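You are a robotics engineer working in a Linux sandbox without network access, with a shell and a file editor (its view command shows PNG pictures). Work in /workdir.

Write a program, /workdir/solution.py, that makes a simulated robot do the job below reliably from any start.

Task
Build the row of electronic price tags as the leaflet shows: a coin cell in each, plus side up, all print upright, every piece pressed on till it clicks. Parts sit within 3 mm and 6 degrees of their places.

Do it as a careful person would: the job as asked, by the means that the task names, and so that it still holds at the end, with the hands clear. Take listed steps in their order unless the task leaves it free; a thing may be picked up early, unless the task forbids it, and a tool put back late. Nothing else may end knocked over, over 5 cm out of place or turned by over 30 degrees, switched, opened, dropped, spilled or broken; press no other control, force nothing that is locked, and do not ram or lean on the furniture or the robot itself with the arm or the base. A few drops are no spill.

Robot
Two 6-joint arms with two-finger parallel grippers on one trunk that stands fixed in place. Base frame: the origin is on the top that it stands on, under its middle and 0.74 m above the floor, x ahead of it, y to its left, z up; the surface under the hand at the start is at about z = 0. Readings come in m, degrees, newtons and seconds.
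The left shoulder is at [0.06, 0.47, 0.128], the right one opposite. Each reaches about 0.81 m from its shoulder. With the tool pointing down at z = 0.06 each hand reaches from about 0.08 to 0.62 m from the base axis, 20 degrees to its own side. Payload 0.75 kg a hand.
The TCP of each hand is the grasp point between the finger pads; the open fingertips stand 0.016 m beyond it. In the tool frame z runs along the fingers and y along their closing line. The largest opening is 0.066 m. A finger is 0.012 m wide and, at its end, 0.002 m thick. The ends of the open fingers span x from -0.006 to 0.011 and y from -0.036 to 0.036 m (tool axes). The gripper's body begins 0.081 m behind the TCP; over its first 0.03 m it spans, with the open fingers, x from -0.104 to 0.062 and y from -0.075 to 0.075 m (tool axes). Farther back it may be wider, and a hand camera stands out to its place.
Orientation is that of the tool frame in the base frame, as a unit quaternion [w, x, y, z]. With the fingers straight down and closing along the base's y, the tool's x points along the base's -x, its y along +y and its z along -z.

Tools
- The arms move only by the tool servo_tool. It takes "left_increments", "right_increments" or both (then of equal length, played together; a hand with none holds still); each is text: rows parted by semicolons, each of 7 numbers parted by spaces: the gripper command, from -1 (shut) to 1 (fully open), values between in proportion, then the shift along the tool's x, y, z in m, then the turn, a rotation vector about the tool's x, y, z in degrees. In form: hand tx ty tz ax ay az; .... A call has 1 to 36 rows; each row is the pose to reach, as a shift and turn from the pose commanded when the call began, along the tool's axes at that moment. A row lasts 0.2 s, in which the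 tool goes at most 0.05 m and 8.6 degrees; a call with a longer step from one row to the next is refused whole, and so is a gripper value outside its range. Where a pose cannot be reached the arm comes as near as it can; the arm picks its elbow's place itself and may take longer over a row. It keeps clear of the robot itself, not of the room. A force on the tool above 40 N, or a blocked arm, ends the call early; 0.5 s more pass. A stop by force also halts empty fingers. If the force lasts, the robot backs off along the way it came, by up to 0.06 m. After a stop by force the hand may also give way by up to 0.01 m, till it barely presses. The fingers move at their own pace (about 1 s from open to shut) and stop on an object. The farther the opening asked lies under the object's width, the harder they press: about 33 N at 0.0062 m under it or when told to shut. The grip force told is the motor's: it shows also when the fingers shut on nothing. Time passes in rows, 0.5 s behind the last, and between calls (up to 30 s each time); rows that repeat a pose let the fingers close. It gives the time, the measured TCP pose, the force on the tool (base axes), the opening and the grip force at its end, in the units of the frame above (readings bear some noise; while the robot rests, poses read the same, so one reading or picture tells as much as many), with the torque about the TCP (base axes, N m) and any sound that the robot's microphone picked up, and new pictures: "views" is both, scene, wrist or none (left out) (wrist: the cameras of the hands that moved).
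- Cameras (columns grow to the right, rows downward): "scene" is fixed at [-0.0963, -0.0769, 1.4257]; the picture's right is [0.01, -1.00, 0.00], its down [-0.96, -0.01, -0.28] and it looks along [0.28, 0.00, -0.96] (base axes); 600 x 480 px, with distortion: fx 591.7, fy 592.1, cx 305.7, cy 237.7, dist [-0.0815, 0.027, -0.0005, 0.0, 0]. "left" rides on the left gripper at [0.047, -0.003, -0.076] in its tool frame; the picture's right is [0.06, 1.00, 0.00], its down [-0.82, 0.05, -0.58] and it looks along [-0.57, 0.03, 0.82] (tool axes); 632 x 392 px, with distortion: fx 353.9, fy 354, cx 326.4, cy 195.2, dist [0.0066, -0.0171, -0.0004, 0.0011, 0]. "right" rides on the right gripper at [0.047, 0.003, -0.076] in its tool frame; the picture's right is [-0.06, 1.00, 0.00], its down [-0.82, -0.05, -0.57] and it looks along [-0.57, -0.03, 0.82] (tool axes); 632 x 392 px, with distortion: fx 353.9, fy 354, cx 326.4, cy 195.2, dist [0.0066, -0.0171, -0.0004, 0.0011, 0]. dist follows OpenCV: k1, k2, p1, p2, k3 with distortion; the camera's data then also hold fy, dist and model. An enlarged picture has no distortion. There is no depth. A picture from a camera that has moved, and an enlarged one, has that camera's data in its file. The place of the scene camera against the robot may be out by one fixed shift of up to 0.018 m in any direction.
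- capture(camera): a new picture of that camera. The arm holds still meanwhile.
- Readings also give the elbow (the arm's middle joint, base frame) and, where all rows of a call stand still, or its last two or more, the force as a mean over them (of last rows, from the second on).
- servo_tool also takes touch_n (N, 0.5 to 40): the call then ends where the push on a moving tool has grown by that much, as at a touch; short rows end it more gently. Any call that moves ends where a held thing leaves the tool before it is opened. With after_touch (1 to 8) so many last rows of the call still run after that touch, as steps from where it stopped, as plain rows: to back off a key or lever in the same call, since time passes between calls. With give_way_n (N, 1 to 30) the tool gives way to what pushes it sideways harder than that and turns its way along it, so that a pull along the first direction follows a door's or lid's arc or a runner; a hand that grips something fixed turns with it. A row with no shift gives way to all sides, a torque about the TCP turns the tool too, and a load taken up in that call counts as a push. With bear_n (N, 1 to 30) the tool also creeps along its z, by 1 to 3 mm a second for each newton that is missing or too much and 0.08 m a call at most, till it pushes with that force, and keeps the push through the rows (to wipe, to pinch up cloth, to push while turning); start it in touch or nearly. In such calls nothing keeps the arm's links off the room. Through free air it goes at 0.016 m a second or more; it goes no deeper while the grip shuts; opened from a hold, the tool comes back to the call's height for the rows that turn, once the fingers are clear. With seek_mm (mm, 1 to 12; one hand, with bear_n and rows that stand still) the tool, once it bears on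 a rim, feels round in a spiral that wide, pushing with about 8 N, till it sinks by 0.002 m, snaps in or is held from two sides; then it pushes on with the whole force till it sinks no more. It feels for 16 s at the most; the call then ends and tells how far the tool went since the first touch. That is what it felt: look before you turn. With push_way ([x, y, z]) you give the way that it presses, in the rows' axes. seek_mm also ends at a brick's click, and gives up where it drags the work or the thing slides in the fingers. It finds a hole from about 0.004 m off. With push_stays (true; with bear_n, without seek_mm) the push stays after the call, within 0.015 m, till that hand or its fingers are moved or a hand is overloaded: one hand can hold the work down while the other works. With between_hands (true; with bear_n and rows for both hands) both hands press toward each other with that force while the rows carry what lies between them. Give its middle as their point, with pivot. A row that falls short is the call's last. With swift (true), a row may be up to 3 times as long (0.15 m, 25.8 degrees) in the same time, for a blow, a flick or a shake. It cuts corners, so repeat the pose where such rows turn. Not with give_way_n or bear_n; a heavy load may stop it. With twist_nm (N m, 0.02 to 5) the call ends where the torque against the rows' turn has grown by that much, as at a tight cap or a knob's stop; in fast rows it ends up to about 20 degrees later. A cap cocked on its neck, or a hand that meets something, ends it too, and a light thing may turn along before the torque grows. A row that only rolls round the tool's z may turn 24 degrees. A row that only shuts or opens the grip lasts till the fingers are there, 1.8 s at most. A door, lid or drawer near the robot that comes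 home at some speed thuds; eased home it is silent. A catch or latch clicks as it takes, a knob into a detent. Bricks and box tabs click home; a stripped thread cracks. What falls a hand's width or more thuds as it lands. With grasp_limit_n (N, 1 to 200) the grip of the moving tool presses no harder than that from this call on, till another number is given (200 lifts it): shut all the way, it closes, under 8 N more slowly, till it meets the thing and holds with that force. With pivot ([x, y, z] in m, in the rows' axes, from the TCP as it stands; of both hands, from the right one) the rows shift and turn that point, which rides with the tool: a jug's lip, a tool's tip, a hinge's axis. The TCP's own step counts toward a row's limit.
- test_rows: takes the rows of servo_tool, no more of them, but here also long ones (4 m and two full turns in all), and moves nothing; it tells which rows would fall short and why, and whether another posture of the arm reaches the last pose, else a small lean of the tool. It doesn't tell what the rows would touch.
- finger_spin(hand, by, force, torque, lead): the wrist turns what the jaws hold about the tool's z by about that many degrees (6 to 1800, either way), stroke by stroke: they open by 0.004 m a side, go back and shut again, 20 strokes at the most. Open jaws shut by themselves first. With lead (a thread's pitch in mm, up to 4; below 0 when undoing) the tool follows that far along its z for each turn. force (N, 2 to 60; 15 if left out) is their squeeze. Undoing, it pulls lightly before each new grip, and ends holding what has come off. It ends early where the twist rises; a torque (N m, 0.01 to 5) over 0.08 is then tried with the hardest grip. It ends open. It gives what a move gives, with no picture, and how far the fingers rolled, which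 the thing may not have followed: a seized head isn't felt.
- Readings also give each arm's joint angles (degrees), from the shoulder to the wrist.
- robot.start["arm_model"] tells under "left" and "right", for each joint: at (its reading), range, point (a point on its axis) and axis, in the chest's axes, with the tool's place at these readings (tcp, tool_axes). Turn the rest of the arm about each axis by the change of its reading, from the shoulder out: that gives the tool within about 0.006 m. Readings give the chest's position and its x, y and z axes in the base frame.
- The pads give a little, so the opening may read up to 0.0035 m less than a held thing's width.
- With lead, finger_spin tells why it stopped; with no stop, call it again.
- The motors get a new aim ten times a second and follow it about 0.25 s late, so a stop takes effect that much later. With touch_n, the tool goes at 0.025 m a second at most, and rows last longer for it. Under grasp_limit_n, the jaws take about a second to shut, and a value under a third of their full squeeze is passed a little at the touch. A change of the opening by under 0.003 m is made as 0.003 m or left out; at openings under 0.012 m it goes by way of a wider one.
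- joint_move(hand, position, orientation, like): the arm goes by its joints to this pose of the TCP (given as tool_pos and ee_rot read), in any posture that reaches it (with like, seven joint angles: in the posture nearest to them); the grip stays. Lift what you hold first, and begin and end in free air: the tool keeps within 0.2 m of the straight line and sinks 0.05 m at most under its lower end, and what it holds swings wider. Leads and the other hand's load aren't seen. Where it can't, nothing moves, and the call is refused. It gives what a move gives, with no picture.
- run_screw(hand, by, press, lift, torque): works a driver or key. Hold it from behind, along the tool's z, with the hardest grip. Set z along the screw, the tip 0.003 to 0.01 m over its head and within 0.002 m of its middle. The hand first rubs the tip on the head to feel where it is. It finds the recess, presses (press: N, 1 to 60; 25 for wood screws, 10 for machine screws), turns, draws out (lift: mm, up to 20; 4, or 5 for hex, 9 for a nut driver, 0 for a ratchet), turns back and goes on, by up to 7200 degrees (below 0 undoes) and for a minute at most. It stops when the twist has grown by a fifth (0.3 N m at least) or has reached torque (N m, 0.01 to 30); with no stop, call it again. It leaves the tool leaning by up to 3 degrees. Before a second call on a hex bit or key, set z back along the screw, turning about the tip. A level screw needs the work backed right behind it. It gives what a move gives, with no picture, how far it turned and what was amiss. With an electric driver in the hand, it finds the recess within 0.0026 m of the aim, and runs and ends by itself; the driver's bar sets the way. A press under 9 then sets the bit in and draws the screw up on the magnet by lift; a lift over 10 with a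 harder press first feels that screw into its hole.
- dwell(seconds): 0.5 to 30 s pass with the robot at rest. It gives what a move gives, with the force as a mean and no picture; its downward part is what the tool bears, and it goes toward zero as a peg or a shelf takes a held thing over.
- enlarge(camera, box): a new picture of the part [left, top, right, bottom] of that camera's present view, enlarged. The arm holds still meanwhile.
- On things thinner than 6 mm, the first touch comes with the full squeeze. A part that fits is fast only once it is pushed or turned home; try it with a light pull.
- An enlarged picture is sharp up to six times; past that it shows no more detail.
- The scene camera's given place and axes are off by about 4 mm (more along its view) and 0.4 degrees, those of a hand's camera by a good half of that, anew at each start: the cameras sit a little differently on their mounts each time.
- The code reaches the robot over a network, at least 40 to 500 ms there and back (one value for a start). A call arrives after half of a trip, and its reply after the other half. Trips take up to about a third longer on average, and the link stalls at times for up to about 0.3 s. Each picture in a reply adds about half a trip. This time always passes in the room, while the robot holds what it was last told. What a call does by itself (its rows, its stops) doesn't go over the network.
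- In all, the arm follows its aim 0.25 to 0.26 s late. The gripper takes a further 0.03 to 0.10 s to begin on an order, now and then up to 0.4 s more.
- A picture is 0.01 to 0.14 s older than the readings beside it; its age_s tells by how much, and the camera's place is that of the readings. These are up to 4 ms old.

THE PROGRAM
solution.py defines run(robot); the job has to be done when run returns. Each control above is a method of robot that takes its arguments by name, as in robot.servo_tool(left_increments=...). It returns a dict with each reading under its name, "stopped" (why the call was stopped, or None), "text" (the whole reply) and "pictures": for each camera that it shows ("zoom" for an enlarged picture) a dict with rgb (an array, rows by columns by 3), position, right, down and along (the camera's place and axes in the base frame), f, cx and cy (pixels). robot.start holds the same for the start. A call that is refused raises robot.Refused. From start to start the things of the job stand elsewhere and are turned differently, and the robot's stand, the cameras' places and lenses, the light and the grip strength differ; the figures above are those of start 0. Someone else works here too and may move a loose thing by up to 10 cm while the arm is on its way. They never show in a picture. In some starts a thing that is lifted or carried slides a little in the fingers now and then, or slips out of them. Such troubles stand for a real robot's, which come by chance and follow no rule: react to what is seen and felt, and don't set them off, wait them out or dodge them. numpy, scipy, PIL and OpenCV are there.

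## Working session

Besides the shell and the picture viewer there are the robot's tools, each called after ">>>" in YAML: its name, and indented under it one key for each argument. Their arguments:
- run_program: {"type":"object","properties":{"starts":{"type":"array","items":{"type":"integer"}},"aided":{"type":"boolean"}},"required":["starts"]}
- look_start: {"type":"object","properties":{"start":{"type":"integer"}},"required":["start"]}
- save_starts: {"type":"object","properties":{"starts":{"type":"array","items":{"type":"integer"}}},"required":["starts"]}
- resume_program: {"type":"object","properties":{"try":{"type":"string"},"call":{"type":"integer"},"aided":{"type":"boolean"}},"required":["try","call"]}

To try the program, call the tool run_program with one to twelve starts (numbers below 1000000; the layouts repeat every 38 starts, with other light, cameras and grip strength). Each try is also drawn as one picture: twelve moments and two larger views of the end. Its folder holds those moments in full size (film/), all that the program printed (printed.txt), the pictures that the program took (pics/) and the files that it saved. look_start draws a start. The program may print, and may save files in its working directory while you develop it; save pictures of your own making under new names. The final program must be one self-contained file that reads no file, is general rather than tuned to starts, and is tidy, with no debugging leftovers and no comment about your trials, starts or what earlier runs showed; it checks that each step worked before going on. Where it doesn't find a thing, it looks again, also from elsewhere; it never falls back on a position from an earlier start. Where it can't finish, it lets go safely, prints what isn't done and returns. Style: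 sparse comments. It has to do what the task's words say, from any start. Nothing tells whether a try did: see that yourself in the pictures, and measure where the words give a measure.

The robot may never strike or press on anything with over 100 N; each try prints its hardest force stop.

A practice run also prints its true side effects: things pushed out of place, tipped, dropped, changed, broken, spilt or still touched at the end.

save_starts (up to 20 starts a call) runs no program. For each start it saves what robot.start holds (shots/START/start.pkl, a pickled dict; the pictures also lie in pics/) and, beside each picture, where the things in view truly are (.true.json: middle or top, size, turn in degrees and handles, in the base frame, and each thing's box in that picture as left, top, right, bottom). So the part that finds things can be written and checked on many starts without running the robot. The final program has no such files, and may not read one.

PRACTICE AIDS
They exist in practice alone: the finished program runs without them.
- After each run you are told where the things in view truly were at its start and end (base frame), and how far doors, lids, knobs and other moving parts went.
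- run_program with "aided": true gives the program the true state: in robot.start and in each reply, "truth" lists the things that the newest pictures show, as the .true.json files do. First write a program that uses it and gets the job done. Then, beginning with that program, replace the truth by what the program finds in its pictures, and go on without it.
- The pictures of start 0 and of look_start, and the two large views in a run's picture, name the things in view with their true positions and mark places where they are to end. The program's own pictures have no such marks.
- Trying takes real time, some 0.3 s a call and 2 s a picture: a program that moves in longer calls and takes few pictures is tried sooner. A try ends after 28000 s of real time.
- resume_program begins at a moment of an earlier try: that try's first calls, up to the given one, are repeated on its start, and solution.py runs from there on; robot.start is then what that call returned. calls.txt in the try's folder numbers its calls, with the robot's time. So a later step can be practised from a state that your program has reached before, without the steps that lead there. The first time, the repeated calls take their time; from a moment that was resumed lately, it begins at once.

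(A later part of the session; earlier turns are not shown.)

```bash
cd /workdir; cat src/g_find.py src/h_eyes.py
```

```text
# ---------------------------------------------------------------- finding things on the table

WOOD_WEIGHT = 280


def plan_view(view, tool, height):
    """The picture laid on the map, and how near (0 to 1) each cell is seen."""
    fine = [(axis[:, None] + np.array([-0.25, 0.25]) * MAP_STEP).ravel() for axis in (MAP_X, MAP_Y)]
    Q = apply(inv(tool), grid(*fine, height))
    uv, local = view.project(Q), apply(view.to_camera, Q)
    near = np.clip(1 - norm(local, axis=2) / 0.62, 0, 1) * view.sees(uv) * (local[..., 2] > 0.03)
    image = cv2.resize(view.read(view.sharp, uv), (len(MAP_Y), len(MAP_X)), interpolation=cv2.INTER_AREA)
    return image, np.minimum.reduce([near[i::2, j::2] for i in (0, 1) for j in (0, 1)])


def grounds(image, seen):
    """Where the plan view shows wood, and where the mat's dark grey or the rail's blue."""
    logs = np.log(image + 8)
    tint = logs[..., :2] - logs[..., 1:]
    woody = seen & (norm(tint - (0.33, 0.45), axis=2) < 0.24)
    typical = np.median(tint[woody], axis=0) if woody.any() else np.array([0.33, 0.45])
    along, across = tint @ typical / (typical @ typical), tint @ (typical[::-1] * (1, -1)) / norm(typical)
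    level = np.median(logs[woody, 0]) if woody.any() else 5.0
    grey = (norm(tint, axis=2) < 0.3) & (logs[..., 0] < level - 0.3)
    return seen & (abs(along - 1) < 0.42) & (abs(across) < 0.08), seen & (grey | (along < -0.1) & (abs(across) < 0.2))


def templates(group):
    """Top views of a group of (shape, pose) on wood and on the mat."""
    counts = 2 * np.rint(group[0][0].size[:2] / 2 / MAP_STEP + 1.5).astype(int) + 1
    P = grid(*((np.arange(3 * n) - (3 * n - 1) / 2) * MAP_STEP / 3 for n in counts))
    for ground in ("wood", "mat"):
        image = np.tile(np.r_[COLOUR[ground], WOOD_WEIGHT * (ground == "wood")], (P[..., 0].size, 1))
        for shape, T in group:
            height, colour = from_above(shape, apply(inv(T), P.reshape(-1, 3)))
            image[height > -1] = np.pad(colour[height > -1], ((0, 0), (0, 1)))
        yield cv2.GaussianBlur(np.float32(image.reshape(counts[0], 3, counts[1], 3, 4).mean((1, 3))), (0, 0), 1)


def matches(image, wood, seen, groups, yaws, least):
    """(score, name, pose) where a template fits the plan view, the best first."""
    if seen.sum() < 100:
        return []
    cells = np.argwhere(seen)
    patterns = {name: list(templates(group)) for name, group in groups.items()}
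    image = np.dstack([image, WOOD_WEIGHT * wood])
    image = cv2.GaussianBlur(np.where(seen[..., None], image, np.median(image[seen], axis=0)), (0, 0), 0.7)
    image = np.dstack([image, seen]).astype(np.float32)
    found = []
    for yaw in yaws:
        R = rz(yaw)[:2, :2]
        turned = cells @ R
        lo = turned.min(0) - 3
        size = np.int32(turned.max(0) + 4 - lo)
        picture = cv2.warpAffine(image, np.c_[R[::-1, ::-1], (R @ lo)[::-1]], tuple(size[::-1]), flags=cv2.WARP_INVERSE_MAP | 1)
        colours = np.ascontiguousarray(picture[..., :4])
        for name, group in patterns.items():
            h, w = group[0].shape[:2]
            if h > size[0] or w > size[1]:
                continue
            whole = cv2.blur(picture[..., 4], (w, h))[h // 2:size[0] - h // 2, w // 2:size[1] - w // 2] > 0.8
            for flip in (1,) if name in ("stop", "cell", "stand") else (1, -1):
                score = np.max([cv2.matchTemplate(colours, p[::flip, ::flip].copy(), cv2.TM_CCOEFF_NORMED) for p in group], 0) * whole
                for i, j in np.argwhere((score > least) & (score == cv2.dilate(score, np.ones((9, 9))))):
                    x, y = R @ (lo + (i + h // 2, j + w // 2)) * MAP_STEP + (MAP_X[0], MAP_Y[0])
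                    found.append((score[i, j], name, flat(x, y, 0, yaw + np.pi * (flip < 0))))
    return sorted(found, key=first, reverse=True)


def outline(shape, margin):
    corners = shape.corners + np.sign(shape.corners) * margin
    return np.vstack(np.linspace(corners, np.roll(corners, 1, 0), 6, endpoint=False))


def among(kind, T, parts):
    """Whether one of these (kind, pose) is a like part that lies alike."""
    reach, parallel = (0.011, -1) if kind == "cell" else (0.018, 0.9)
    return any(other in family(kind) and norm((T - U)[:2, 3]) < reach and abs(T[:, 0] @ U[:, 0]) > parallel for other, U in parts)


def detect(view, tool, kinds, seated, fallen):
    """(kind, fit) of loose parts in a view. Round the point fallen they may lie on other things, and tilted."""
    image, near = plan_view(view, tool, 0.01)
    seen = near > 0.1
    wood, dark = grounds(image, seen)
    ground = wood | dark | ~seen
    groups = {kind: [(SHAPES[kind], np.eye(4))] for kind in kinds}
    rims = {kind: (outline(SHAPES[kind], -0.3 * SHAPES[kind].size[:2].min()), outline(SHAPES[kind], 0.009)) for kind in kinds}
    found, tried, taken = [], [], []
    for score, kind, T in matches(image, wood, seen, groups, np.arange(12) * 15 * DEG, 0.55 if fallen is None else 0.4):
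        at = T[:2, 3]
        anyhow = fallen is not None and norm(at - fallen[:2]) < 0.11
        inner, outer = (cells_of(apply(T, rim)) for rim in rims[kind])
        if wood[inner].mean() > 0.35 or not anyhow and (ground[inner].mean() > 0.8 or ground[outer].mean() < 0.75):
            continue
        if len(tried) > 30 or any(norm(at - p[:2]) < 0.028 for p in taken):
            continue
        if among(kind, T, tried):
            continue
        tried.append((kind, T))
        G = inv(tool) @ raised(T, 0.01 - 0.8 * SHAPES[kind].size[2])
        ray = apply(inv(G), view.mount[:3, 3])
        cov = spread(2, 1, 12 if anyhow else 3, 20 if kind == "cell" else 6)
        cov[:3, :3] += np.outer(ray, ray) * ((0.012 if anyhow else 0.008) / norm(ray)) ** 2
        turns = [flat(0, 0, 0, a) for a in np.linspace(0, 2 * np.pi, {"stop": 1, "cell": 6}.get(kind, 2), endpoint=False)]
        fits = [Fit(view, SHAPES[kind], G @ turn, adjoint(turn).T @ cov @ adjoint(turn)) for turn in turns]
        alike, kind, fit = max(((likeness(view, k, fit.T), k, fit) for k in family(kind) for fit in fits), key=lambda c: c[0] + c[2].quality)
        trace("     try", kind, at.round(3), round(score, 2), round(fit.quality, 2), round(alike, 2), fit.count)
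        if among(kind, tool @ fit.T, seated):
            continue
        if fit.quality > 0.8 and fit.count > 25 and alike > (0.75 if kind != "cell" else 0.3 if anyhow else 0.55) or kind == "back" and fit.quality > 0.6:
            fit.merit, fit.anyhow = alike + fit.quality, anyhow
            found.append((kind, fit))
            taken.append(apply(tool, fit.T[:3, 3]))
    return found


# ---------------------------------------------------------------- keeping track of the things

TRAVEL = 0.05
PARTS = {"back": 4, "cell": 4, "flag": 1, "stop": 2, **{colour: 1 for colour in FRONTS}}
# Tool poses that show one arm's side of the table: bearing, reach, height, lean, roll.
SURVEY = np.array([(15, 0.34, 0.36, 30, -150), (45, 0.5, 0.36, 40, -150), (75, 0.42, 0.3, 15, -150), (60, 0.34, 0.3, 15, -150),
                   (35, 0.36, 0.3, 0, 0), (45, 0.34, 0.3, 15, 150), (15, 0.42, 0.36, 30, 150)])


def trace(*words):
    pass


class Scene:
    """Moves the arms about and looks."""

    def __init__(self, robot):
        self.robot, self.belief = robot, Belief()
        self.arms = [Arm(robot, hand, self.belief) for hand in ("left", "right")]
        self.room = Room([arm.link.shoulder for arm in self.arms])
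        self.rail, self.stand = (Thing(self.belief, kind, np.eye(4), spread(1, 1, 1, 1)) for kind in ("rail", "stand"))
        self.things, self.seated, self.active, self.surveys = [], [], None, 0

    def loose(self, kinds):
        return [thing for thing in self.things if thing.kind in kinds and thing.carrier is None]

    def forget(self, thing):
        self.things = [other for other in self.things if other is not thing]

    def travel(self, arm, T):
        low = TRAVEL + 0.02 - arm.pose[2, 3]
        if low > 0.01:
            arm.straight(raised(arm.pose, low))
        arm.follow(self.room.route(arm, arm.link.inverse(raised(T, max(0, TRAVEL + 0.02 - T[2, 3])))))

    def rest(self, arm):
        self.travel(arm, pose(arm.link.shoulder * (1, 1, 0) + (0.22, 0, 0.25), ry(np.pi)))

    def use(self, arm):
        if self.active not in (None, arm):
            self.rest(self.active)
        self.active = arm
        if arm.astray:
            arm.sync(0.03 * (arm.pose[2, 3] < 0.12))

    def expected(self, arm, thing):
        G, H = thing.seen_from(arm)
        return G, H - adjoint(inv(G)) @ self.belief.rows((arm.index[12:], np.eye(6)))

    def news(self, arm, thing, fit):
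        """What the fit tells the filter: slopes, residual and noise."""
        G, H = self.expected(arm, thing)
        # The fingers hide the ends of a short part, whose rounded edges then tell little of depth and tilt.
        doubt = 60 if thing is arm.held and thing.kind in ("flag", "stop") else 1
        return H, offset(G, fit.T) + fit.rest, fit.noise + doubt * fit.depth_noise

    def measure(self, arm, view, thing, least):
        """Fits the thing where it is expected, then farther round, and learns from it."""
        G, H = self.expected(arm, thing)
        view.set_mount(arm.mount)
        to_tool, is_rail = inv(arm.pose), thing is self.rail
        others = [(other.shape, to_tool @ other.pose) for other in self.things if other is not thing and (
            other is arm.held or other.near(thing.pose[:3, 3], 0.06) or thing.near(other.pose[:3, 3], 0.04))]
        sure = 0.7 if is_rail else 0.8
        for wider, needed in (spread(0.7 + is_rail, 0.7, 0.7, 0.6), least), (spread(6, 1.5, 1.5, 3), sure):
            # Along the rail, like edges follow closely, and one is easily taken for the next.
            fit = max((Fit(view, thing.shape, G @ flat(x * MM, 0), 2 * self.belief.spread(H), wider, others)
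                       for x in (0, -3.5, 3.5)[:1 + 2 * is_rail]), key=lambda fit: fit.quality)
            if fit.count < 30:
                trace("   lost", thing.kind, round(fit.quality, 2), fit.count)
                return False
            news = self.news(arm, thing, fit)
            surprise = self.belief.surprise(*news)
            trace("   see", thing.kind, round(fit.quality, 2), fit.count, news[1], round(surprise))
            if fit.quality > max(needed, min(0.55 + 0.01 * surprise, sure)) and (surprise < 25 or self.has_slid(arm, thing, news)):
                self.belief.update(*news)
                if thing.carrier is None and thing.kind in PARTS:
                    thing.recognise(view, fit.T)
                    thing.settle()
                return True
        trace("   lost", thing.kind, round(fit.quality, 2), fit.count)
        return False

    def has_slid(self, arm, thing, news):
        """Allows for a slide in the fingers or on the table, if that explains the news."""
        before, miss = self.belief.P.copy(), news[1]
        slack = 3 * np.diag(miss ** 2) if thing is arm.held else spread(2 * norm(miss[:3]) / MM, 0, 0, 2 * miss[5] / DEG)
        self.belief.loosen(thing.index, slack + spread(1, 0.3, 0.3, 1))
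        if self.belief.surprise(*news) < 20:
            return True
        self.belief.P = before
        return False

    def study(self, arm, view, things, reach, least):
        """Measures those things that are in view and this near; gives the ones found."""
        found = []
        for thing in things:
            P = apply(inv(arm.pose) @ thing.pose, thing.shape.points[::7])
            shown = view.sees(view.project(P)) & (norm(P - arm.mount[:3, 3], axis=1) < reach)
            if shown.mean() > (0.1 if thing is self.rail else 0.4) and self.measure(arm, view, thing, least):
                found.append(thing)
        return found

    def look(self, arm, view=None):
        """Measures what the hand holds and what lies under it."""
        if arm.held:
            self.belief.loosen(arm.held.index, spread(0.3, 0.3, 0.5, 0.2))
        here = arm.pose[:3, 3]
        things = [thing for thing in self.things if thing.near(here, 0.065)]
        things.sort(key=lambda thing: (thing is not arm.held, thing is self.rail, norm(thing.pose[:3, 3] - here)))
        return self.study(arm, view or arm.view(), things, 0.25, 0.55)

    def lies_inside_row(self, kind, T):
        """Pieces of the fitted parts can look like a loose one, which would then reach into them."""
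        P = apply(inv(self.rail.pose) @ T, grid(*(np.linspace(-0.4, 0.4, 30) * size for size in SHAPES[kind].size[:2])).reshape(-1, 3))
        return bool(self.seated) and (from_above(self.rail.shape, P * (1, 1, 0))[0] - P[:, 2]).max() > 0.0075

    def take_in(self, arm, view, kinds, fallen=None):
        """Notes the loose parts that a view from high up shows."""
        seated = [(kind, self.rail.pose @ pose(at)) for kind, at in self.seated]
        # An empty holder looks much like a cell.
        seated += [("cell", T @ flat(RING_X * MM, 0)) for kind, T in seated if kind == "back"]
        for kind, fit in sorted(detect(view, arm.pose, kinds, seated, fallen), key=lambda found: -found[1].merit):
            T = arm.pose @ fit.T
            if self.lies_inside_row(kind, T):
                continue
            twins = [thing for thing in self.loose(family(kind)) if thing.near(T[:3, 3], 0.06)]
            for twin in twins:
                if twin.pose[:3, 0] @ T[:3, 0] < 0:
                    twin.turn_round()
            surprise, thing = min(((self.belief.surprise(*self.news(arm, twin, fit)), twin) for twin in twins), key=first, default=(np.inf, None))
            if surprise > 30:
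                height, tilt = (7, 15) if fit.anyhow or kind == "cell" else (1, 5)
                thing = Thing(self.belief, kind, flat(*T[:2, 3], height * MM, yaw_of(T)), spread(100, height + 1.5, tilt, 30))
                if self.belief.surprise(*self.news(arm, thing, fit)) < 30:
                    self.things.append(thing)
            trace("   found", kind, T[:3, 3].round(3), round(fit.merit, 2), round(surprise, 1), thing in self.things)
            if thing in self.things:
                self.belief.update(*self.news(arm, thing, fit))
                thing.merit += fit.merit - 1
                thing.recognise(view, fit.T)
            for twin in twins + [thing]:
                twin.settle()

    def weed(self):
        """Of loose parts that overlap, keeps the best attested."""
        kept = []
        for thing in sorted(self.loose(PARTS), key=lambda t: -t.merit):
            if any(other.near(thing.pose[:3, 3], 0.008) or thing.near(other.pose[:3, 3], 0.008) for other in kept):
                self.forget(thing)
            else:
                kept.append(thing)

    def survey(self, kinds):
        """Looks the whole table over, each time from other places."""
        shots = []
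        for arm in self.arms[::-1 if self.active is self.arms[1] else 1]:
            self.use(arm)
            arm.grip = 1.0
            for row in SURVEY:
                bearing, reach, height, lean, roll = row + RNG.uniform(-1, 1, 5) * (10, 0.03, 0, 6, 12) * (self.surveys > 0)
                R = rz(-arm.side * bearing * DEG)
                T = pose(arm.link.shoulder * (1, 1, 0) + R @ (reach, 0, height), R @ ry(np.pi - lean * DEG) @ rz(-arm.side * roll * DEG))
                if self.surveys == 0 or self.room.ease(arm, T) > -1:
                    self.travel(arm, T)
                    shots.append((arm, arm.reply, arm.view()))
                    self.take_in(arm, shots[-1][2], kinds)
        self.surveys += 1
        self.weed()
        self.map_out(shots)

    def map_out(self, shots):
        """Joins the views to a plan, which shows the rail, the stand and the free room."""
        present = [(arm, arm.reply) for arm in self.arms]
        best = np.zeros((len(MAP_X), len(MAP_Y)))
        image, wood = np.zeros((*best.shape, 3), np.float32), best > 0
        for arm, reply, view in shots:
            arm.note(reply)
            plan, near = plan_view(view, arm.pose, 0.006)
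            nearer = near > best
            image[nearer], wood[nearer], best[nearer] = plan[nearer], grounds(plan, near > 0)[0][nearer], near[nearer]
        posts = [flat(x * MM, 0, STAND_TOP * MM) for x in CELL_X]
        all_mat = np.where(wood[..., None], COLOUR["mat"], image), np.zeros_like(wood)
        for thing, load, plan in (self.rail, [], all_mat), (self.stand, [(SHAPES["cell"], post) for post in posts], (image, wood)):
            group = {thing.kind: [(thing.shape, np.eye(4))] + load}
            for score, _, T in [] if thing in self.things else matches(*plan, best > 0, group, np.arange(0, np.pi, 3 * DEG), 0.4)[:1]:
                trace("   located", thing.kind, T[:3, 3].round(3), round(score, 2))
                thing.reset(raised(T @ HALF_TURN if T[1, 0] > 0 else T, 0.0015), spread(8, 2, 1.5, 2))
                cells = [Thing(self.belief, "cell", post, spread(1, 0.3, 1, 4), thing) for post in posts if thing is self.stand]
                for cell in cells:
                    cell.hand_over(None, 0)
                    cell.merit = 1.0
                known, self.things, sightings = self.things, self.things + [thing] + cells, 0
                for arm, reply, view in shots:
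                    arm.note(reply)
                    sightings += len(self.study(arm, view, [thing], 0.55, 0.7))
                if not sightings:
                    self.things = known
        for arm, reply in present:
            arm.note(reply)
        self.room.learn(wood, self.things)

    def lookouts(self, arm, point, distance):
        """Two easy tool poses, well apart in turn, from which the camera is aimed at the point."""
        poses = []
        for yaw in np.arange(12) * 30 * DEG:
            for lean in (0, 15, 30):
                T = pose(R=rz(yaw) @ ry(np.pi + lean * DEG))
                T[:3, 3] = point - apply(T @ arm.mount, EZ * distance)
                poses.append((self.room.ease(arm, T) + 0.1 * RNG.random(), T))
        best = max(poses, key=first)
        other = max((entry for entry in poses if entry[1][:3, 1] @ best[1][:3, 1] < 0.6), key=first)
        return [T for ease, T in (best, other) if ease > -2]

    def lose(self, arm, thing):
        """Forgets a part that isn't where it was thought to be, and looks for it round there."""
        trace("LOSE", thing.kind, thing.pose[:3, 3].round(3))
        self.forget(thing)
        kinds, point = family(thing.kind), thing.pose[:3, 3] * (1, 1, 0)
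        known = len(self.loose(kinds))
        for T in self.lookouts(arm, point, 0.21) + self.lookouts(arm, point, 0.38):
            self.travel(arm, T)
            arm.set_gap(OPEN)
            self.take_in(arm, arm.view(), kinds, point)
            self.weed()
            if len(self.loose(kinds)) > known:
                break
```

```bash
cd /workdir; sed -n 1,300p src/i_job.py
```

```text
# ---------------------------------------------------------------- the job

# Per kind, in mm: the fingertips' height over the part's bottom; the part's height over its seat
# when it rests in the seat's mouth and when it rests on the rim; the seat's play.
HANDLING = {"back": (6, 1, 3, 0.9), "cell": (1.9, 0, 2.6, 0.75), "flag": (8, 1, 3, 0.9), "stop": (8, 1, 3, 0.9),
            **{colour: (5, 1, 2, 0.9) for colour in FRONTS}}
# The leaflet's steps: each part's kind, and its seat along and above the rail in mm.
STEPS = ([("back", x, RAIL_FLOOR) for x in TAG_X],
         [("cell", x + RING_X, RAIL_FLOOR + CELL_SEAT) for x in TAG_X],
         [(kind, x, RAIL_FLOOR + FRONT_SEAT) for kind, x in zip(FRONTS, TAG_X)],
         [("flag", 0, RAIL_FLOOR)],
         [("stop", x, RAIL_FLOOR) for x in STOP_X])
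MAX_SETBACKS, MAX_SURVEYS = 16, 5
DRAG = 0.05


class GiveUp(Exception):
    pass


def seat_of(place):
    return flat(place[1] * MM, 0, place[2] * MM)


def leaning(angle):
    """The tool's pose with its fingertips at the origin."""
    return pose(R=ry(np.pi + angle * DEG)) @ pose(-TIP)


def grasps(kind, rough=False):
    """Tool poses in the part's frame, each with its drawback; rough ones only serve to shift a part."""
    long, is_cell = SHAPES[kind].size[0] > 0.05, kind == "cell"
    leans = (0, 10, -10, 20, -20) + (35, -35) * (rough and not is_cell)
    if is_cell:
        turns, shifts = range(0, 180, 30) if rough else (90, 60, 120), (0,)
    elif long:
        turns, shifts = (0,), (-6, -22, 22) if rough else (-6,)
    else:
        turns, shifts = (0, 90) if rough else (0,), (0,)
    for turn, half, lean, shift in product(turns, (0, np.pi), leans, shifts):
        height = HANDLING[kind][0] + 0.04 * abs(lean) * is_cell
        G = flat(0, 0, height * MM, half) @ flat(shift * MM, 0, 0, turn * DEG) @ leaning(lean)
        yield G, abs(lean) / (20 if is_cell else 50) + 0.15 * (shift != shifts[0]) + 0.15 * (turn != turns[0])


def widths(thing, G):
    """The part's width between the pads in this grasp, and the opening for it."""
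    width = thing.shape.size[int(abs(G[1, 1]) > 0.5)]
    return width, width + (0.011 if thing.kind == "cell" else 0.016)


def lowest_tip(arm, G):
    """The lowest corner of the fingertips in the frame of a part that lies at G in the tool frame."""
    return min(apply(inv(G), np.vstack(finger_outlines(arm.gap))), key=lambda p: p[2])


class SeatGuess:
    """Where the seat truly lies, counted from where the camera puts it."""

    def __init__(self, kind):
        self.mouth, self.rim, self.play = np.array(HANDLING[kind][1:]) * MM
        self.points = RNG.normal(size=(1500, 3)) * (0.8, 0.5, 0.5) * MM
        self.weights = np.full(len(self.points), 1 / len(self.points))
        self.inside = self.weights

    def fits(self, at, slack):
        return special.expit((self.play - np.abs(at[:2] - self.points[:, :2])) / slack).prod(1)

    def best(self):
        nearby = grid(*[np.linspace(-2.5, 2.5, 21) * MM] * 2).reshape(-1, 3)
        return max(nearby, key=lambda at: self.weights @ self.fits(at, 0.3 * MM))[:2]

    def rests_at(self, at):
        """The chance that a part which has come to rest here is in the seat, not on its rim."""
        z = at[2] - self.points[:, 2]
        sunk, on_rim = (np.exp(-0.5 * (np.maximum(d, 0) / (0.5 * MM)) ** 2) + 0.02 for d in (z - self.mouth, self.rim - z))
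        fits = self.fits(at, 0.15 * MM)
        self.inside, outside = self.weights * fits * sunk, self.weights * (1 - fits) * on_rim
        total = self.inside.sum() + outside.sum()
        self.inside, self.weights = self.inside / total, (self.inside + outside) / total
        return self.inside.sum()

    def refused(self):
        self.weights = self.weights - 0.85 * self.inside
        self.weights /= self.weights.sum()


class Job(Scene):
    def __init__(self, robot):
        super().__init__(robot)
        self.todo = [list(step) for step in STEPS]
        self.failed, self.doubted, self.target, self.stray_cell = [], [], None, False

    # ---- planning

    def ease(self, arm, T):
        failures = sum(norm(T[:3, 3] - U[:3, 3]) < 0.015 and np.sum(T[:3, :3] * U[:3, :3]) > 2.9 for U in self.failed)
        # Over the rail, the camera sees more of it when it faces the rail's middle.
        blind = self.rail.near(T[:3, 3], 0.01) * np.clip(4 * T[:3, 0] @ (self.rail.pose - T)[:3, 3], 0, 0.5)
        return min(self.room.ease(arm, T), self.room.ease(arm, raised(T, TRAVEL))) - 0.7 * failures - blind

    def hindrance(self, thing, G):
        """Grows with how far the open fingertips would reach into the table or into other things."""
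        half = widths(thing, G)[1] / 2
        tips = apply(thing.pose @ G, TIP + grid((-0.005, 0.005), (-half - 0.003, -half, half, half + 0.003)).reshape(-1, 3))
        depth = min(0, thing.pose[2, 3]) - tips[:, 2].min()
        for other in self.things:
            if other is not thing and other.near(thing.pose[:3, 3], 0.06):
                P = apply(inv(other.pose), tips)
                depth = max(depth, (from_above(other.shape, P * (1, 1, 0))[0] - P[:, 2]).max())
        return np.clip(depth / MM, 0, 3)

    def picks(self, thing, rough=False):
        """(score, arm, grasp) for each way to take the part up."""
        ways = [(G, cost * rough + self.hindrance(thing, G)) for G, cost in grasps(thing.kind, rough)]
        return [(self.ease(arm, thing.pose @ G) - cost, arm, G) for arm in self.arms for G, cost in ways]

    def puts(self, kind, seat):
        return [(self.ease(arm, self.rail.pose @ seat @ G) - 2 * cost, arm, G) for arm in self.arms for G, cost in grasps(kind)]

    def crowding(self, thing):
        """A function that tells how short of bare table the part would be at a spot."""
        bare = self.room.bare.copy()
        for other in self.things:
            if other is not thing:
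                paint(bare, other, 0)
        space = ndimage.distance_transform_edt(bare) * MAP_STEP
        reach = thing.shape.size[0] / 2 - 0.008
        ends = np.array([(-reach, 0, 0), (reach, 0, 0), (0, 0.02, 0), (0, -0.02, 0)])
        return lambda spot: max(0, 0.04 - space[cells_of(apply(spot, ends))].min())

    def drags(self, thing):
        """(score, arm, tool pose in the part's frame, shift) for each way to draw the part to where it can be taken."""
        crowding, rough = self.crowding(thing), list(grasps(thing.kind, rough=True))
        for bearing in np.arange(12) * 30 * DEG:
            shift = thing.pose[:3, :3] @ rz(bearing)[:, 0] * (DRAG, DRAG, 0)
            spot = pose(shift) @ thing.pose
            onward = max(self.ease(arm, spot @ G) - cost for arm in self.arms for G, cost in rough) - 30 * crowding(spot)
            for x, turn, lean in product(np.array([0, -0.22, 0.22]) * thing.shape.size[0], (0, np.pi), (0, 20, -20, 35, -35, 50, -50)):
                height = from_above(thing.shape, np.array([[x, 0, 0]]))[0][0] + 0.005 * np.sin(abs(lean) * DEG)
                G = flat(x, 0, height, bearing + turn) @ leaning(lean)
                for arm in self.arms:
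                    ease = min(self.ease(arm, T @ G) for T in (thing.pose, spot))
                    yield ease + onward - abs(lean) / 100 - 10 * abs(x), arm, G, shift

    def relay(self, thing, picks, puts):
        """(score, arm, grasp, spot): a bare spot to shift the part to, from which one of puts can take it."""
        picks, puts = (sorted(ways, key=first, reverse=True)[:8] for ways in (picks, puts))
        picks, puts = ([way for way in ways if way[0] > ways[0][0] - 0.7] for ways in (picks, puts))
        crowding, spots = self.crowding(thing), []
        for x, y, _ in grid(np.arange(0.06, 0.46, 0.02), np.arange(-0.5, 0.5, 0.02)).reshape(-1, 3):
            spans = [min(norm(way[1].link.shoulder[:2] - (x, y)) for way in ways) for ways in (picks, puts)]
            for yaw in np.arange(6) * np.pi / 6 if 0.22 < min(spans) and max(spans) < 0.62 and np.hypot(x, y) > 0.12 else ():
                cost = 100 * crowding(flat(x, y, 0, yaw)) + 8 * max(0, max(spans) - 0.5) + norm(thing.pose[:2, 3] - (x, y)) / 2
                spots.append((-cost, x, y, yaw))
        best = (-np.inf, None, None, None)
        for merit, x, y, yaw in sorted(spots, reverse=True)[:200]:
            if merit + picks[0][0] + puts[0][0] < best[0] + 0.05:
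                break
            for spot in flat(x, y, 0, yaw), flat(x, y, 0, yaw + np.pi):
                there, onward = (max(((score + self.ease(arm, spot @ G), arm, G) for score, arm, G in ways), key=first) for ways in (picks, puts))
                best = max(best, (merit + there[0] + onward[0], *there[1:], spot), key=first)
        return best

    # ---- handling

    def feel_ground(self, arm, thing, G):
        """Touches what the part lies on with the open fingertips, to learn where they end; True if that is far off."""
        ground = (STAND_PLATE - STAND_TOP) * MM * (thing.pose[2, 3] > 0.008)
        arm.touching = True
        arm.straight(raised(thing.pose @ G, ground - (HANDLING[thing.kind][0] + 1) * MM), step=0.004)
        arm.push(arm.q, -4 * EZ)
        if thing not in self.look(arm):
            return False
        seen, H = thing.seen_from(arm)
        x, y, z = lowest_tip(arm, seen)
        trace("FELT", arm.hand, thing.kind, round((z - ground) / MM, 1), (arm.mount[:3, 3] / MM).round(1))
        if abs(ground - z) > 9 * MM:
            return False
        far_off = abs(ground - z) > 2.5 * MM
        self.belief.loosen(arm.index[14:15], far_off * (ground - z) ** 2)
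        self.belief.update(-np.array([[0, 0, 1, y, -x, 0]]) @ H, np.array([ground - z]), (0.5 * MM) ** 2)
        arm.touches += 1
        return far_off

    def has_plain_ground(self, thing):
        """Whether the part lies level on one of the stand's posts, or on the table far from the rail and the stand."""
        at = thing.pose[:3, 3]
        if self.stand in self.things and self.stand.near(at, 0.03):
            local = apply(inv(self.stand.pose), at) / MM
            return thing.kind == "cell" and min(norm(local - (x, 0, STAND_TOP)) for x in CELL_X) < 4
        return at[2] < 0.008 and tilt_of(thing.pose) < 5 * DEG and not self.rail.near(at, 0.06)

    def approach(self, arm, T, opening):
        self.target = T
        self.use(arm)
        arm.grip = grip_for(opening)
        self.travel(arm, raised(T, TRAVEL))

    def rise(self, arm, T):
        """Leaves what the hand has touched. The rail may be dragged along as the arm's strain eases."""
        if self.rail.near(arm.pose[:3, 3], 0.01):
            self.belief.loosen(self.rail.index, spread(1.5, 0.3, 0.3, 0.5))
        arm.straight(T, step=0.007)
        arm.touching = False

    def confirm(self, arm, thing):
        if thing not in self.look(arm):
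            self.lose(arm, thing)
            raise Mishap("a part wasn't where it had been seen")

    def drag(self, arm, thing, G, shift):
        """Draws the part over the table under the shut fingertips, and finds it anew."""
        self.approach(arm, thing.pose @ G, OPEN)
        self.confirm(arm, thing)
        self.target = thing.pose @ G
        arm.straight(raised(self.target, 0.02), step=0.005, grip=-1.0)
        arm.touching = True
        arm.straight(raised(self.target, -0.004), step=0.004)
        arm.straight(raised(pose(shift) @ self.target, -0.004), step=0.004)
        thing.T = pose(shift) @ thing.T
        self.rise(arm, raised(arm.pose, 0.03))
        self.failed.append(self.target)
        self.lose(arm, thing)

    def pick(self, arm, thing, G):
        kind, (width, opening) = thing.kind, widths(thing, G)
        G = raised(G, min(self.hindrance(thing, G) * MM, 0.2 * thing.shape.size[2]))
        self.approach(arm, thing.pose @ G, opening)
        to_feel = arm.touches < 3 or kind == "cell"
        for step in range(9):
            self.confirm(arm, thing)
            miss = apply(arm.pose, TIP) - apply(thing.pose @ G, TIP)
            turned = norm(offset(arm.pose, thing.pose @ G)[3:])
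            trace("pick miss", thing.kind, (miss / MM).round(1), round(turned / DEG))
            if thing.kind != kind or turned > 60 * DEG or self.room.ease(arm, thing.pose @ G) < -5:
                raise Mishap("a part lies otherwise than it seemed")
            aside, above = norm(miss[:2]), miss[2]
            if abs(above) < (0.04 * thing.shape.size[2] + (0.2 + 0.1 * step) * MM) and aside < 2.2 * MM:
                break
            self.target = thing.pose @ G
            if aside > 0.005 or above > 0.03:
                arm.straight(raised(self.target, TRAVEL if aside > 0.035 else 0.02), step=0.008)
                continue
            if to_feel and self.has_plain_ground(thing):
                for _ in range(3):
                    if not self.feel_ground(arm, thing, G):
                        break
            # The joints' friction is foreseeable only on a way that leads down for some length.
            if arm.touching or above < 0.005:
                arm.straight(raised(thing.pose @ G, 0.01))
            to_feel = arm.touching = False
            arm.straight(thing.pose @ G, step=0.003)
        else:
            raise Mishap("the hand didn't get to its grasp")
        arm.set_gap(0)
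        trace("shut", arm.gap)
        if not width - 4 * MM < arm.gap < width + 0.5 * MM:
            arm.set_gap(opening)
            self.lose(arm, thing)
            raise Mishap("a grasp missed")
        thing.hand_over(arm, spread(1.5, 0.5, 1.5, 7 if kind == "cell" else 2))
        arm.held, arm.held_width, arm.clicks = thing, width, 0
        arm.straight(raised(arm.pose, 0.035))
        self.look(arm)
        trace("held", offset(inv(G), thing.T))

    def release(self, arm):
        arm.set_gap(arm.gap + (0.006 if arm.held_width < 0.03 else 0.012))
        self.rise(arm, raised(arm.pose, 0.02))

    def put_down(self, arm, spot):
        thing, self.target = arm.held, spot @ inv(arm.held.T)
        self.travel(arm, raised(self.target, TRAVEL))
        self.look(arm)
        arm.straight(raised(spot @ inv(thing.T), 0.008), step=0.01)
        arm.touching = True
        arm.straight(raised(spot @ inv(thing.T), -0.0015), step=0.003)
        thing.hand_over(None, spread(0.7, 1, 1.5, 1.5))
        arm.held = None
        self.release(arm)
        self.look(arm)

    def press(self, arm, hardest):
        """Pushes ever harder until there is a click."""
        q = arm.q
        for force in range(15, hardest + 1, 5):
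            steady = arm.push(q, -force * self.rail.pose[:3, 2])
            trace("push", force, arm.reply.get(arm.hand + "_mean force"), arm.clicks, offset(arm.link.forward(q), arm.link.forward(arm.q)))
            if arm.clicks > 0 or not steady:
                break
        arm.push(q, -2 * EZ)
        self.belief.loosen(self.rail.index, spread(1.0, 0.2, 0.2, 0.3))
        self.belief.loosen(arm.held.index, spread(0.3, 0.5, 1, 0.2))

    def misfit(self, arm, thing, seat):
        """Looks, and tells how the part lies against its seat."""
        found = self.look(arm)
```

```bash
cd /workdir; sed -n 300,570p src/i_job.py; cat dev/log.py dev/rec.py dev/lib.py
```

```text
        found = self.look(arm)
        miss = offset(self.rail.pose @ seat, thing.pose)
        trace("  miss", thing.kind, miss, thing in found, self.rail in found, TRUTH(arm, thing, self.rail, seat))
        return miss

    def lose_rail(self):
        self.forget(self.rail)
        raise Mishap("the rail wasn't where it had been seen")

    def inspect(self, arm, place, above):
        """Looks at a seat from beside the pose above it. A cell's must be empty; a front's must have its cell in place."""
        is_front = place[0] in FRONTS
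        holder = ("cell", place[1] + RING_X * is_front, RAIL_FLOOR + CELL_SEAT)
        back = min(0, apply(inv(above) @ self.rail.pose, seat_of(holder)[:3, 3])[0] - 0.012) * is_front
        sides = [raised(above, up) @ pose((back, side * y, 0)) for y, up in ((0.043, 0), (0.055, 0.012)) for side in (1, -1)]
        sides.sort(key=lambda T: 10 * T[2, 3] - self.room.ease(arm, T))
        shifts = []
        for T in sides[:1] + [T for T in sides[1:] if self.room.ease(arm, T) > -2]:
            self.travel(arm, T)
            view = arm.view()
            if self.rail not in self.look(arm, view):
                continue
            if not is_front and place != holder:
                return
            shift = cell_shift(view, inv(arm.pose) @ self.rail.pose @ seat_of(holder))
            shifts.append(shift)
            trace("CHECK", shift if shift is None else (shift / MM).round(1))
            if is_front == (shift is not None) and (shift is None or norm(shift) < 1.8 * MM):
                return
        if not shifts:
            self.lose_rail()
        if self.doubted.count(holder) < 1 + 3 * any(shift is not None for shift in shifts):
            self.doubted.append(holder)
            self.todo[:0] = [[holder]] * is_front
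            self.stray_cell = True
            raise Mishap("a cell has moved in its tag" if is_front else "a tag isn't empty")

    def lower(self, arm, place, seat):
        """Sets the held part down, each time where its seat most likely is; True once it is in."""
        thing, presses, guess = arm.held, 0, SeatGuess(arm.held.kind)
        drops_in, aim, drift = thing.kind == "cell", np.zeros(2), np.zeros(2)
        self.target = self.rail.pose @ seat @ inv(thing.T)

        def goal(height):
            T = self.rail.pose @ seat @ flat(*aim - drift, height) @ inv(thing.T)
            if norm(offset(self.target, T)[3:]) > (25 if drops_in else 15) * DEG:
                raise Mishap("the part sits askew in the fingers")
            return T

        self.inspect(arm, place, goal(0.04))
        arm.straight(goal(0.025))
        self.look(arm)
        for attempt in range(12):
            arm.straight(goal(guess.rim + 0.004), step=0.005)
            trace("hover", (aim / MM).round(1), (drift / MM).round(1))
            miss = self.misfit(arm, thing, seat)
            if norm(miss[:2] - aim + drift) + abs(miss[5]) * thing.shape.size[0] / 2 * (not drops_in) < 2.5 * MM or attempt % 3 == 2:
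                arm.touching = True
                arm.straight(goal(0), step=0.002)
                arm.push(arm.q, -4 * EZ)
                self.belief.loosen(self.rail.index, spread(1.0, 0.1, 0.1, 0.15))
                miss = self.misfit(arm, thing, seat)
                if drops_in:  # the fingertips land on the holder's rim before the cell is right in
                    guess.mouth = np.clip(guess.rim - lowest_tip(arm, thing.T)[2], 0, 1.5 * MM)
                chance = guess.rests_at(miss)
                drift += 0.55 * np.clip(miss[:2] - aim, -2 * MM, 2 * MM)
                trace("down", attempt, round(chance, 2))
                centred = norm(miss[:2]) < (0.3 + 0.15 * attempt) * MM
                if drops_in and miss[2] < guess.rim + MM and (centred or chance > 0.6 - 0.04 * attempt):
                    return True
                if not drops_in and arm.clicks <= 0 and chance > 0.3 - 0.02 * attempt:
                    presses += 1
                    self.press(arm, 30 if presses < 3 else 38)
                    guess.refused()
                    if arm.clicks <= 0 and thing.kind in FRONTS:
                        self.rise(arm, goal(0.016))
                        self.inspect(arm, place, goal(0.04))
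                if arm.clicks > 0 or presses == 5:
                    break
                aim = guess.best()
            self.rise(arm, goal(0.016))
        return arm.clicks > 0

    def insert(self, arm, place, seat):
        thing = arm.held
        try:
            home = self.lower(arm, place, seat)
        except Mishap:
            home = arm.clicks > 0
            if not home:
                raise
        if not home:
            self.stray_cell = thing.kind == "cell"
            raise Mishap(f"a {thing.kind} part didn't go home")
        thing.hand_over(None, spread(1, 1, 4, 5))
        arm.held = None
        if thing.kind != "cell":
            self.forget(thing)
            self.enter(place)
        self.release(arm)
        if thing.kind == "cell":
            self.follow_up(arm, thing)
        trace("PUT", thing.kind, TRUTH(arm, thing, self.rail, seat))

    def wipe_cell(self, arm, seat, shift, force):
        """Draws a cell off its holder's rim under the shut fingertips."""
        way, turned = -shift / norm(shift), arm.pose[:3, :3]
        above, start, end, clear = (pose(apply(self.rail.pose @ seat, (*at, height)), turned) @ pose(-TIP) for at, height in (
            (shift, 0.02), (shift, 0.004), (way * MM, 0.004), ((0, 0), 0.03)))
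        arm.set_gap(0)
        arm.straight(above, step=0.005)
        arm.touching = True
        arm.straight(start, step=0.003)
        arm.push(arm.joints_for(end), self.rail.pose[:3, :3] @ (*way * force, -force))
        arm.push(arm.q, 0 * EZ)
        self.rise(arm, clear)

    def settle_cell(self, arm):
        """Gets a cell that lies in an open tag under the hand into its holder; False if none shows."""
        moves = [0.02, -0.04]
        for attempt in range(12):
            arm.set_gap(OPEN)
            view = arm.view()
            places = self.todo[0] if self.rail in self.look(arm, view) else []
            holders = [(place, inv(arm.pose) @ self.rail.pose @ seat_of(place)) for place in places if place[0] == "cell"]
            shifts = [(place, cell_shift(view, G)) for place, G in holders if norm(G[:2, 3]) < 0.07]
            place, shift = next((found for found in shifts if found[1] is not None), (None, None))
            trace("SIGN", place and (shift / MM).round(1))
            if place is None and moves:
                arm.straight(raised(arm.pose, 0.008) @ pose(EY * moves.pop(0)))
                continue
            if not places:
                self.stray_cell = True
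                self.lose_rail()
            if place is None:
                return False
            for twin in self.loose(["cell"]):
                if twin.near(apply(self.rail.pose @ seat_of(place), (*shift, 0)), 0.008):
                    self.forget(twin)
            if norm(shift) < min(1.3 + 0.05 * attempt, 1.7) * MM:
                self.enter(place)
                return True
            self.wipe_cell(arm, seat_of(place), shift, min(3.2 + 0.5 * attempt, 6))
        self.stray_cell = True
        raise Mishap("a cell won't lie right in its holder")

    def follow_up(self, arm, thing):
        """Looks where a part that has left the hand lies."""
        if thing.kind == "cell" and self.rail.near(thing.pose[:3, 3], 0.01):
            self.forget(thing)
            if self.settle_cell(arm):
                return
            self.things.append(thing)
        if thing not in self.look(arm):
            self.lose(arm, thing)

    def search_tags(self):
        """Looks into the open tags for a stray cell; True if one is in its holder now."""
        self.stray_cell = False
        for place in self.todo[0]:
            _, arm, G = max(self.puts("cell", seat_of(place)), key=first)
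            self.approach(arm, self.rail.pose @ seat_of(place) @ G, OPEN)
            if self.settle_cell(arm):
                return True
        return False

    def enter(self, place):
        """From now on the part counts as a piece of the rail."""
        trace("SEATED", place[0])
        self.seated.append((place[0], seat_of(place)[:3, 3]))
        self.rail.shape = self.rail.shape.with_part(*self.seated[-1])
        self.todo[0].remove(place)

    def recover(self):
        """Takes the arm off what it met and empties its hand."""
        arm, thing, slipped = self.active, self.active.held, self.active.slipped
        if slipped:
            arm.held = None
            thing.hand_over(None, spread(2, 2, 4, 4))
        if arm.touching and not arm.astray:
            self.rise(arm, raised(arm.pose, 0.02))
        self.use(arm)
        if slipped:
            arm.set_gap(OPEN)
            self.follow_up(arm, thing)
        elif thing:
            holding = [(0, arm, inv(thing.T))]
            self.put_down(arm, self.relay(thing, holding, holding)[3])

    # ---- the order of work

    def plans(self):
        """(score, arm, grasp, part, place, seat) for each way to take a part to an open place in one go."""
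        for place in self.todo[0]:
            kind = place[0]
            wanted = sum(other[0] == kind for other in self.todo[0])
            for seat in [seat_of(place), seat_of(place) @ HALF_TURN][:1 + (kind == "stop")]:
                puts = self.puts(kind, seat)
                for thing in sorted(self.loose([kind]), key=lambda thing: -thing.merit)[:wanted]:
                    for pick, (score, arm, G) in zip(self.picks(thing), puts):
                        yield pick[0] + score, arm, G, thing, place, seat

    def advance(self):
        """Brings the easiest part to its place or nearer to it; looks again if none is known."""
        plans, kind = list(self.plans()), self.todo[0][0][0]
        if (self.stray_cell or not plans) and kind == "cell" and self.rail in self.things and self.search_tags():
            return
        if not plans or self.rail not in self.things:
            if self.surveys == MAX_SURVEYS:
                raise GiveUp("a part or the rail can't be found")
            return self.survey(family(kind) if self.surveys else [kind for kind in PARTS if kind != "cell"])
        score, arm, G, thing, place, seat = max(plans, key=lambda plan: plan[0] + 0.3 * (plan[1] is self.active))
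        trace("PLAN", thing.kind, thing.pose[:3, 3].round(3), seat[0, 3], arm.hand, round(score, 2))
        spot = None
        if score < -2:
            picks = self.picks(thing, rough=True)
            if max(picks, key=first)[0] < -2:
                drag = max(self.drags(thing), key=first)
                trace("DRAG", round(drag[0], 2), drag[1].hand, round(180 - tilt_of(drag[2]) / DEG), drag[3].round(3))
                if drag[0] > max(-6, max(picks, key=first)[0] - 0.5):
                    return self.drag(drag[1], thing, *drag[2:])
            shift = self.relay(thing, picks, self.puts(thing.kind, seat))
            trace("RELAY", round(shift[0], 2), shift[1] and shift[1].hand, shift[1] and shift[3][:3, 3])
            if shift[0] > score + 0.5 + 0.7 * thing.shifts:
                score, arm, G, spot = shift
                thing.shifts += 1
        if score < -8:
            self.forget(thing)
            raise Mishap(f"a {thing.kind} part is out of reach")
        self.pick(arm, thing, G)
        if spot is None:
            self.insert(arm, place, seat)
        else:
            self.put_down(arm, spot)

    def build(self):
        self.use(self.arms[1])
        self.use(self.arms[0])
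        setbacks = 0
        for _ in range(120):
            try:
                self.recover()
                self.todo = [step for step in self.todo if step]
                if not self.todo:
                    return
                self.advance()
            except (Mishap, self.robot.Refused) as mishap:
                trace("MISHAP", mishap)
                setbacks += 1
                self.failed += [] if self.target is None else [self.target]
                if setbacks == MAX_SETBACKS:
                    raise GiveUp(f"too many steps failed; the last: {mishap}")
        raise GiveUp("the work doesn't get on")

    def withdraw(self):
        """Leaves the hand empty and clear of the work."""
        for _ in range(3):
            try:
                self.recover()
                return self.rest(self.active)
            except (Mishap, self.robot.Refused) as mishap:
                print("Couldn't withdraw:", mishap)


def run(robot):
    job = Job(robot)
    try:
        job.build()
    except (GiveUp, Mishap, robot.Refused) as reason:
        print(f"Stopped: {reason}. Not fitted:", ", ".join(kind for step in job.todo for kind, _, _ in step))
    job.withdraw()


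KIND={'tag rail':'rail','coin cell':'cell','end stop':'stop','tag back':'back','sale flag':'flag','noodle sauce tag front':'orange','pickled greens tag front':'green','stock powder tag front':'red','table salt tag front':'black','cell stand':'stand'}
def trueT(t): return flat(t['centre'][0],t['centre'][1],t['foot_top_z'][0],t['yaw']*DEG)
np.set_printoptions(suppress=True,linewidth=200)
LOG=open('log.txt','w');CALLS=[0,0,0];LAST=[]
def trace(*a):
    if str(a[0]).startswith("     try") and a[4]<.75:return
    a=[np.r_[x[:3]/MM,x[3:]/DEG].round(1) if isinstance(x,np.ndarray) and x.shape==(6,) else x for x in a]
    print('%4d %4.0f p%d'%tuple(CALLS),*a,file=LOG,flush=True)
def _near(tr,t):
    c=[x for x in tr if KIND.get(x['name'])==t.kind]
    return min(c,key=lambda x:norm(np.array(x['centre'])-t.pose[:3,3])) if c else None
def TRUTH(arm,thing,base,seat):
    tr=LAST;a,b=_near(tr,thing),_near(tr,base)
    if not(a and b):return ''
    B=trueT(b)
    if abs(wrap(yaw_of(B)-yaw_of(base.pose)))>2:B=B@HALF_TURN
    d=apply(inv(B@seat),[*a['centre'][:2],a['foot_top_z'][0]])/MM
    return 'true %.1f %.1f %.0f yaw %.0f tilt %d'%(*d,wrap((a['yaw']*DEG-yaw_of(B@seat))*2)/2/DEG,a['tilt'])


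import pickle as _pk
class _Rec:
    def __init__(s,robot):
        s._r=robot;s.start=robot.start;s.Refused=robot.Refused;s._n=0;s._f=None;s._put('start',{},robot.start)
    def _put(s,name,k,r):
        r=dict(r);CALLS[0]+=name!='start';CALLS[1]=r.get('time_s',CALLS[1])
        if r.get('pictures'):
            CALLS[2]+=name!='start'
            r['pictures']={c:{**p,'rgb':cv2.imencode('.jpg',p['rgb'],[cv2.IMWRITE_JPEG_QUALITY,97,cv2.IMWRITE_JPEG_SAMPLING_FACTOR,cv2.IMWRITE_JPEG_SAMPLING_FACTOR_444])[1]} for c,p in r['pictures'].items()}
        s.note(name,k,r)
        if 'truth' in r:LAST[:]=r['truth']
        odd=[l for l in r.get('text','').splitlines() if not l.startswith(('left_','right_','chest','time','left joints','right joints','truth','stops so far'))]
        if name!='start' and(odd or r.get('stopped')) and(name!='capture' or 'heard' in r['text']):trace('!!',name,r.get('stopped'),' / '.join(odd)[:400])
    def note(s,name,k,r=None):
        if s._f is None or s._f.tell()>30e6:
            s._f=open('rec%02d.pkl'%s._n,'wb');s._n+=1
        _pk.dump((name,k,r),s._f);s._f.flush()
    def __getattr__(s,name):
        def f(**k):
            r=getattr(s._r,name)(**k);s._put(name,k,r);return r
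        return f
_view=Arm.view
def _v(a):
    v=_view(a);NOTE('state',dict(hand=a.hand,pose=a.pose,mount=a.mount,gap=a.gap,things=[(m.kind,m.pose,m.carrier is a,False,id(m)) for m in a.belief.members if isinstance(m,Thing)]));return v
Arm.view=_v
_run=run
def run(robot):
    global NOTE
    r=_Rec(robot);NOTE=r.note
    _run(r)
import glob,pickle,sys,time,os
_src=''.join(open(f).read() for f in sorted(glob.glob('/workdir/src/[a-y]_*.py')))
open('/tmp/_all.py','w').write(_src)
exec(compile(_src,'/tmp/_all.py','exec'))
from mont import mont
np.set_printoptions(suppress=True,precision=2,linewidth=200)
def qR(q): return Rotation.from_quat([q[1],q[2],q[3],q[0]]).as_matrix()
def toolT(r,h): return pose(r[h+'_tool_pos'],qR(r[h+'_ee_rot']))
def camT(p): return pose(p['position'],Rotation.from_matrix(np.c_[p['right'],p['down'],p['along']]).as_matrix())
KIND={'tag rail':'rail','coin cell':'cell','end stop':'stop','tag back':'back','sale flag':'flag','noodle sauce tag front':'orange','pickled greens tag front':'green','stock powder tag front':'red','table salt tag front':'black','cell stand':'stand'}
def trueT(t): return flat(t['centre'][0],t['centre'][1],t['centre'][2]-t['size'][2]/2,t['yaw']*DEG)
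def overlay(view,fits,S=2):
    im=cv2.resize(view.rgb[...,::-1].clip(0,255).astype('u1'),None,fx=S,fy=S,interpolation=cv2.INTER_CUBIC)
    for f in fits:
        if not hasattr(f,'edges'):continue
        for uv,ok in zip(f.edges.uv,f.edges.found):
            cv2.circle(im,tuple(int(v) for v in ((uv+.5)*S-.5)*8),6,(0,255,0) if ok else (0,0,255),-1,cv2.LINE_AA,3)
    return im
def show(x): return np.r_[x[:3]/MM,x[3:]/DEG]
def load(d):
    out=[]
    for f in sorted(glob.glob(d+'/rec*.pkl')):
        with open(f,'rb') as fh:
            while True:
                try: out.append(pickle.load(fh))
                except EOFError: break
    return out
def pic(r,c):
    p=r['pictures'][c];return {**p,'rgb':cv2.imdecode(p['rgb'],1)}
def rundir(n): return glob.glob('/workdir/runs/%03d_*'%n)[0]
def views(d):
    out=[]
    for n,k,r in load(d):
        if r and "left_tool_pos" in r:last=r
        if r and n!="start":
            for h in('left','right'):
                if h in r.get('pictures',{}):
                    p=pic(r,h);Tt=toolT(last,h);v=View(p,inv(Tt)@camT(p),last[h+"_finger_gap"]);v.last=last;v.T=Tt;v.hand=h;v.r=r;out.append(v)
    return out
def aims(d,h):
    L=load(d);k=Linkage(L[0][2],h);cur=toolT(L[0][2],h);q0=k.inverse(cur)
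    for n,kw,r in L:
        if n=='joint_move' and kw['hand']==h: cur=pose(kw['position'],qR(kw['orientation']));q0=k.inverse(toolT(r,h))
        if n=='servo_tool' and h+'_increments' in kw:
            rows=np.array([[float(x) for x in row.split()] for row in kw[h+'_increments'].split(';')])
            a0=k.inverse(cur);cur=cur@twist(rows[-1,1:]*np.repeat([1,DEG],3));q=k.inverse(toolT(r,h))
            yield dict(a0=a0,a=k.inverse(cur),q0=q0,q=q,rows=rows,kw=kw,r=r)
            q0=q
            if r['stopped']:cur=toolT(r,h)
def steps(d):
    """numbered calls with the state noted before each capture"""
    out=[];n=0
    for name,k,r in load(d):
        if name=='state':out[-1]['state']=k
        elif r is not None:
            n+=name!='start';out.append(dict(n=n,name=name,k=k,r=r))
    return out
def draw(s,edges=True,S=1):
    st=s['state'];v=View(pic(s['r'],st['hand']),st['mount'],st['gap'])
    im=cv2.resize(v.rgb[...,::-1].astype('u1'),None,fx=S,fy=S,interpolation=cv2.INTER_CUBIC)
    for kind,T,held,cov,_ in st['things'] if edges else():
        G=inv(st['pose'])@T;e=visible_edges(v,SHAPES[kind],G)
        for uv in v.project(apply(G,e[0]))[::2]:cv2.circle(im,tuple(int(x) for x in ((uv+.5)*S-.5)*8),5,(255,0,255) if held else (255,255,0),-1,cv2.LINE_AA,3)
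    cv2.putText(im,str(s['n']),(5,im.shape[0]-8),0,.7,(255,255,255),2);return im
def truths(d):
    tr=[]
    for n,k,r in load(d):
        for t in (r or {}).get('truth',[]):
            if KIND.get(t['name']) and all(o['name']!=t['name'] or norm(np.subtract(t['centre'],o['centre']))>.01 for o in tr):tr.append(t)
    return tr
```

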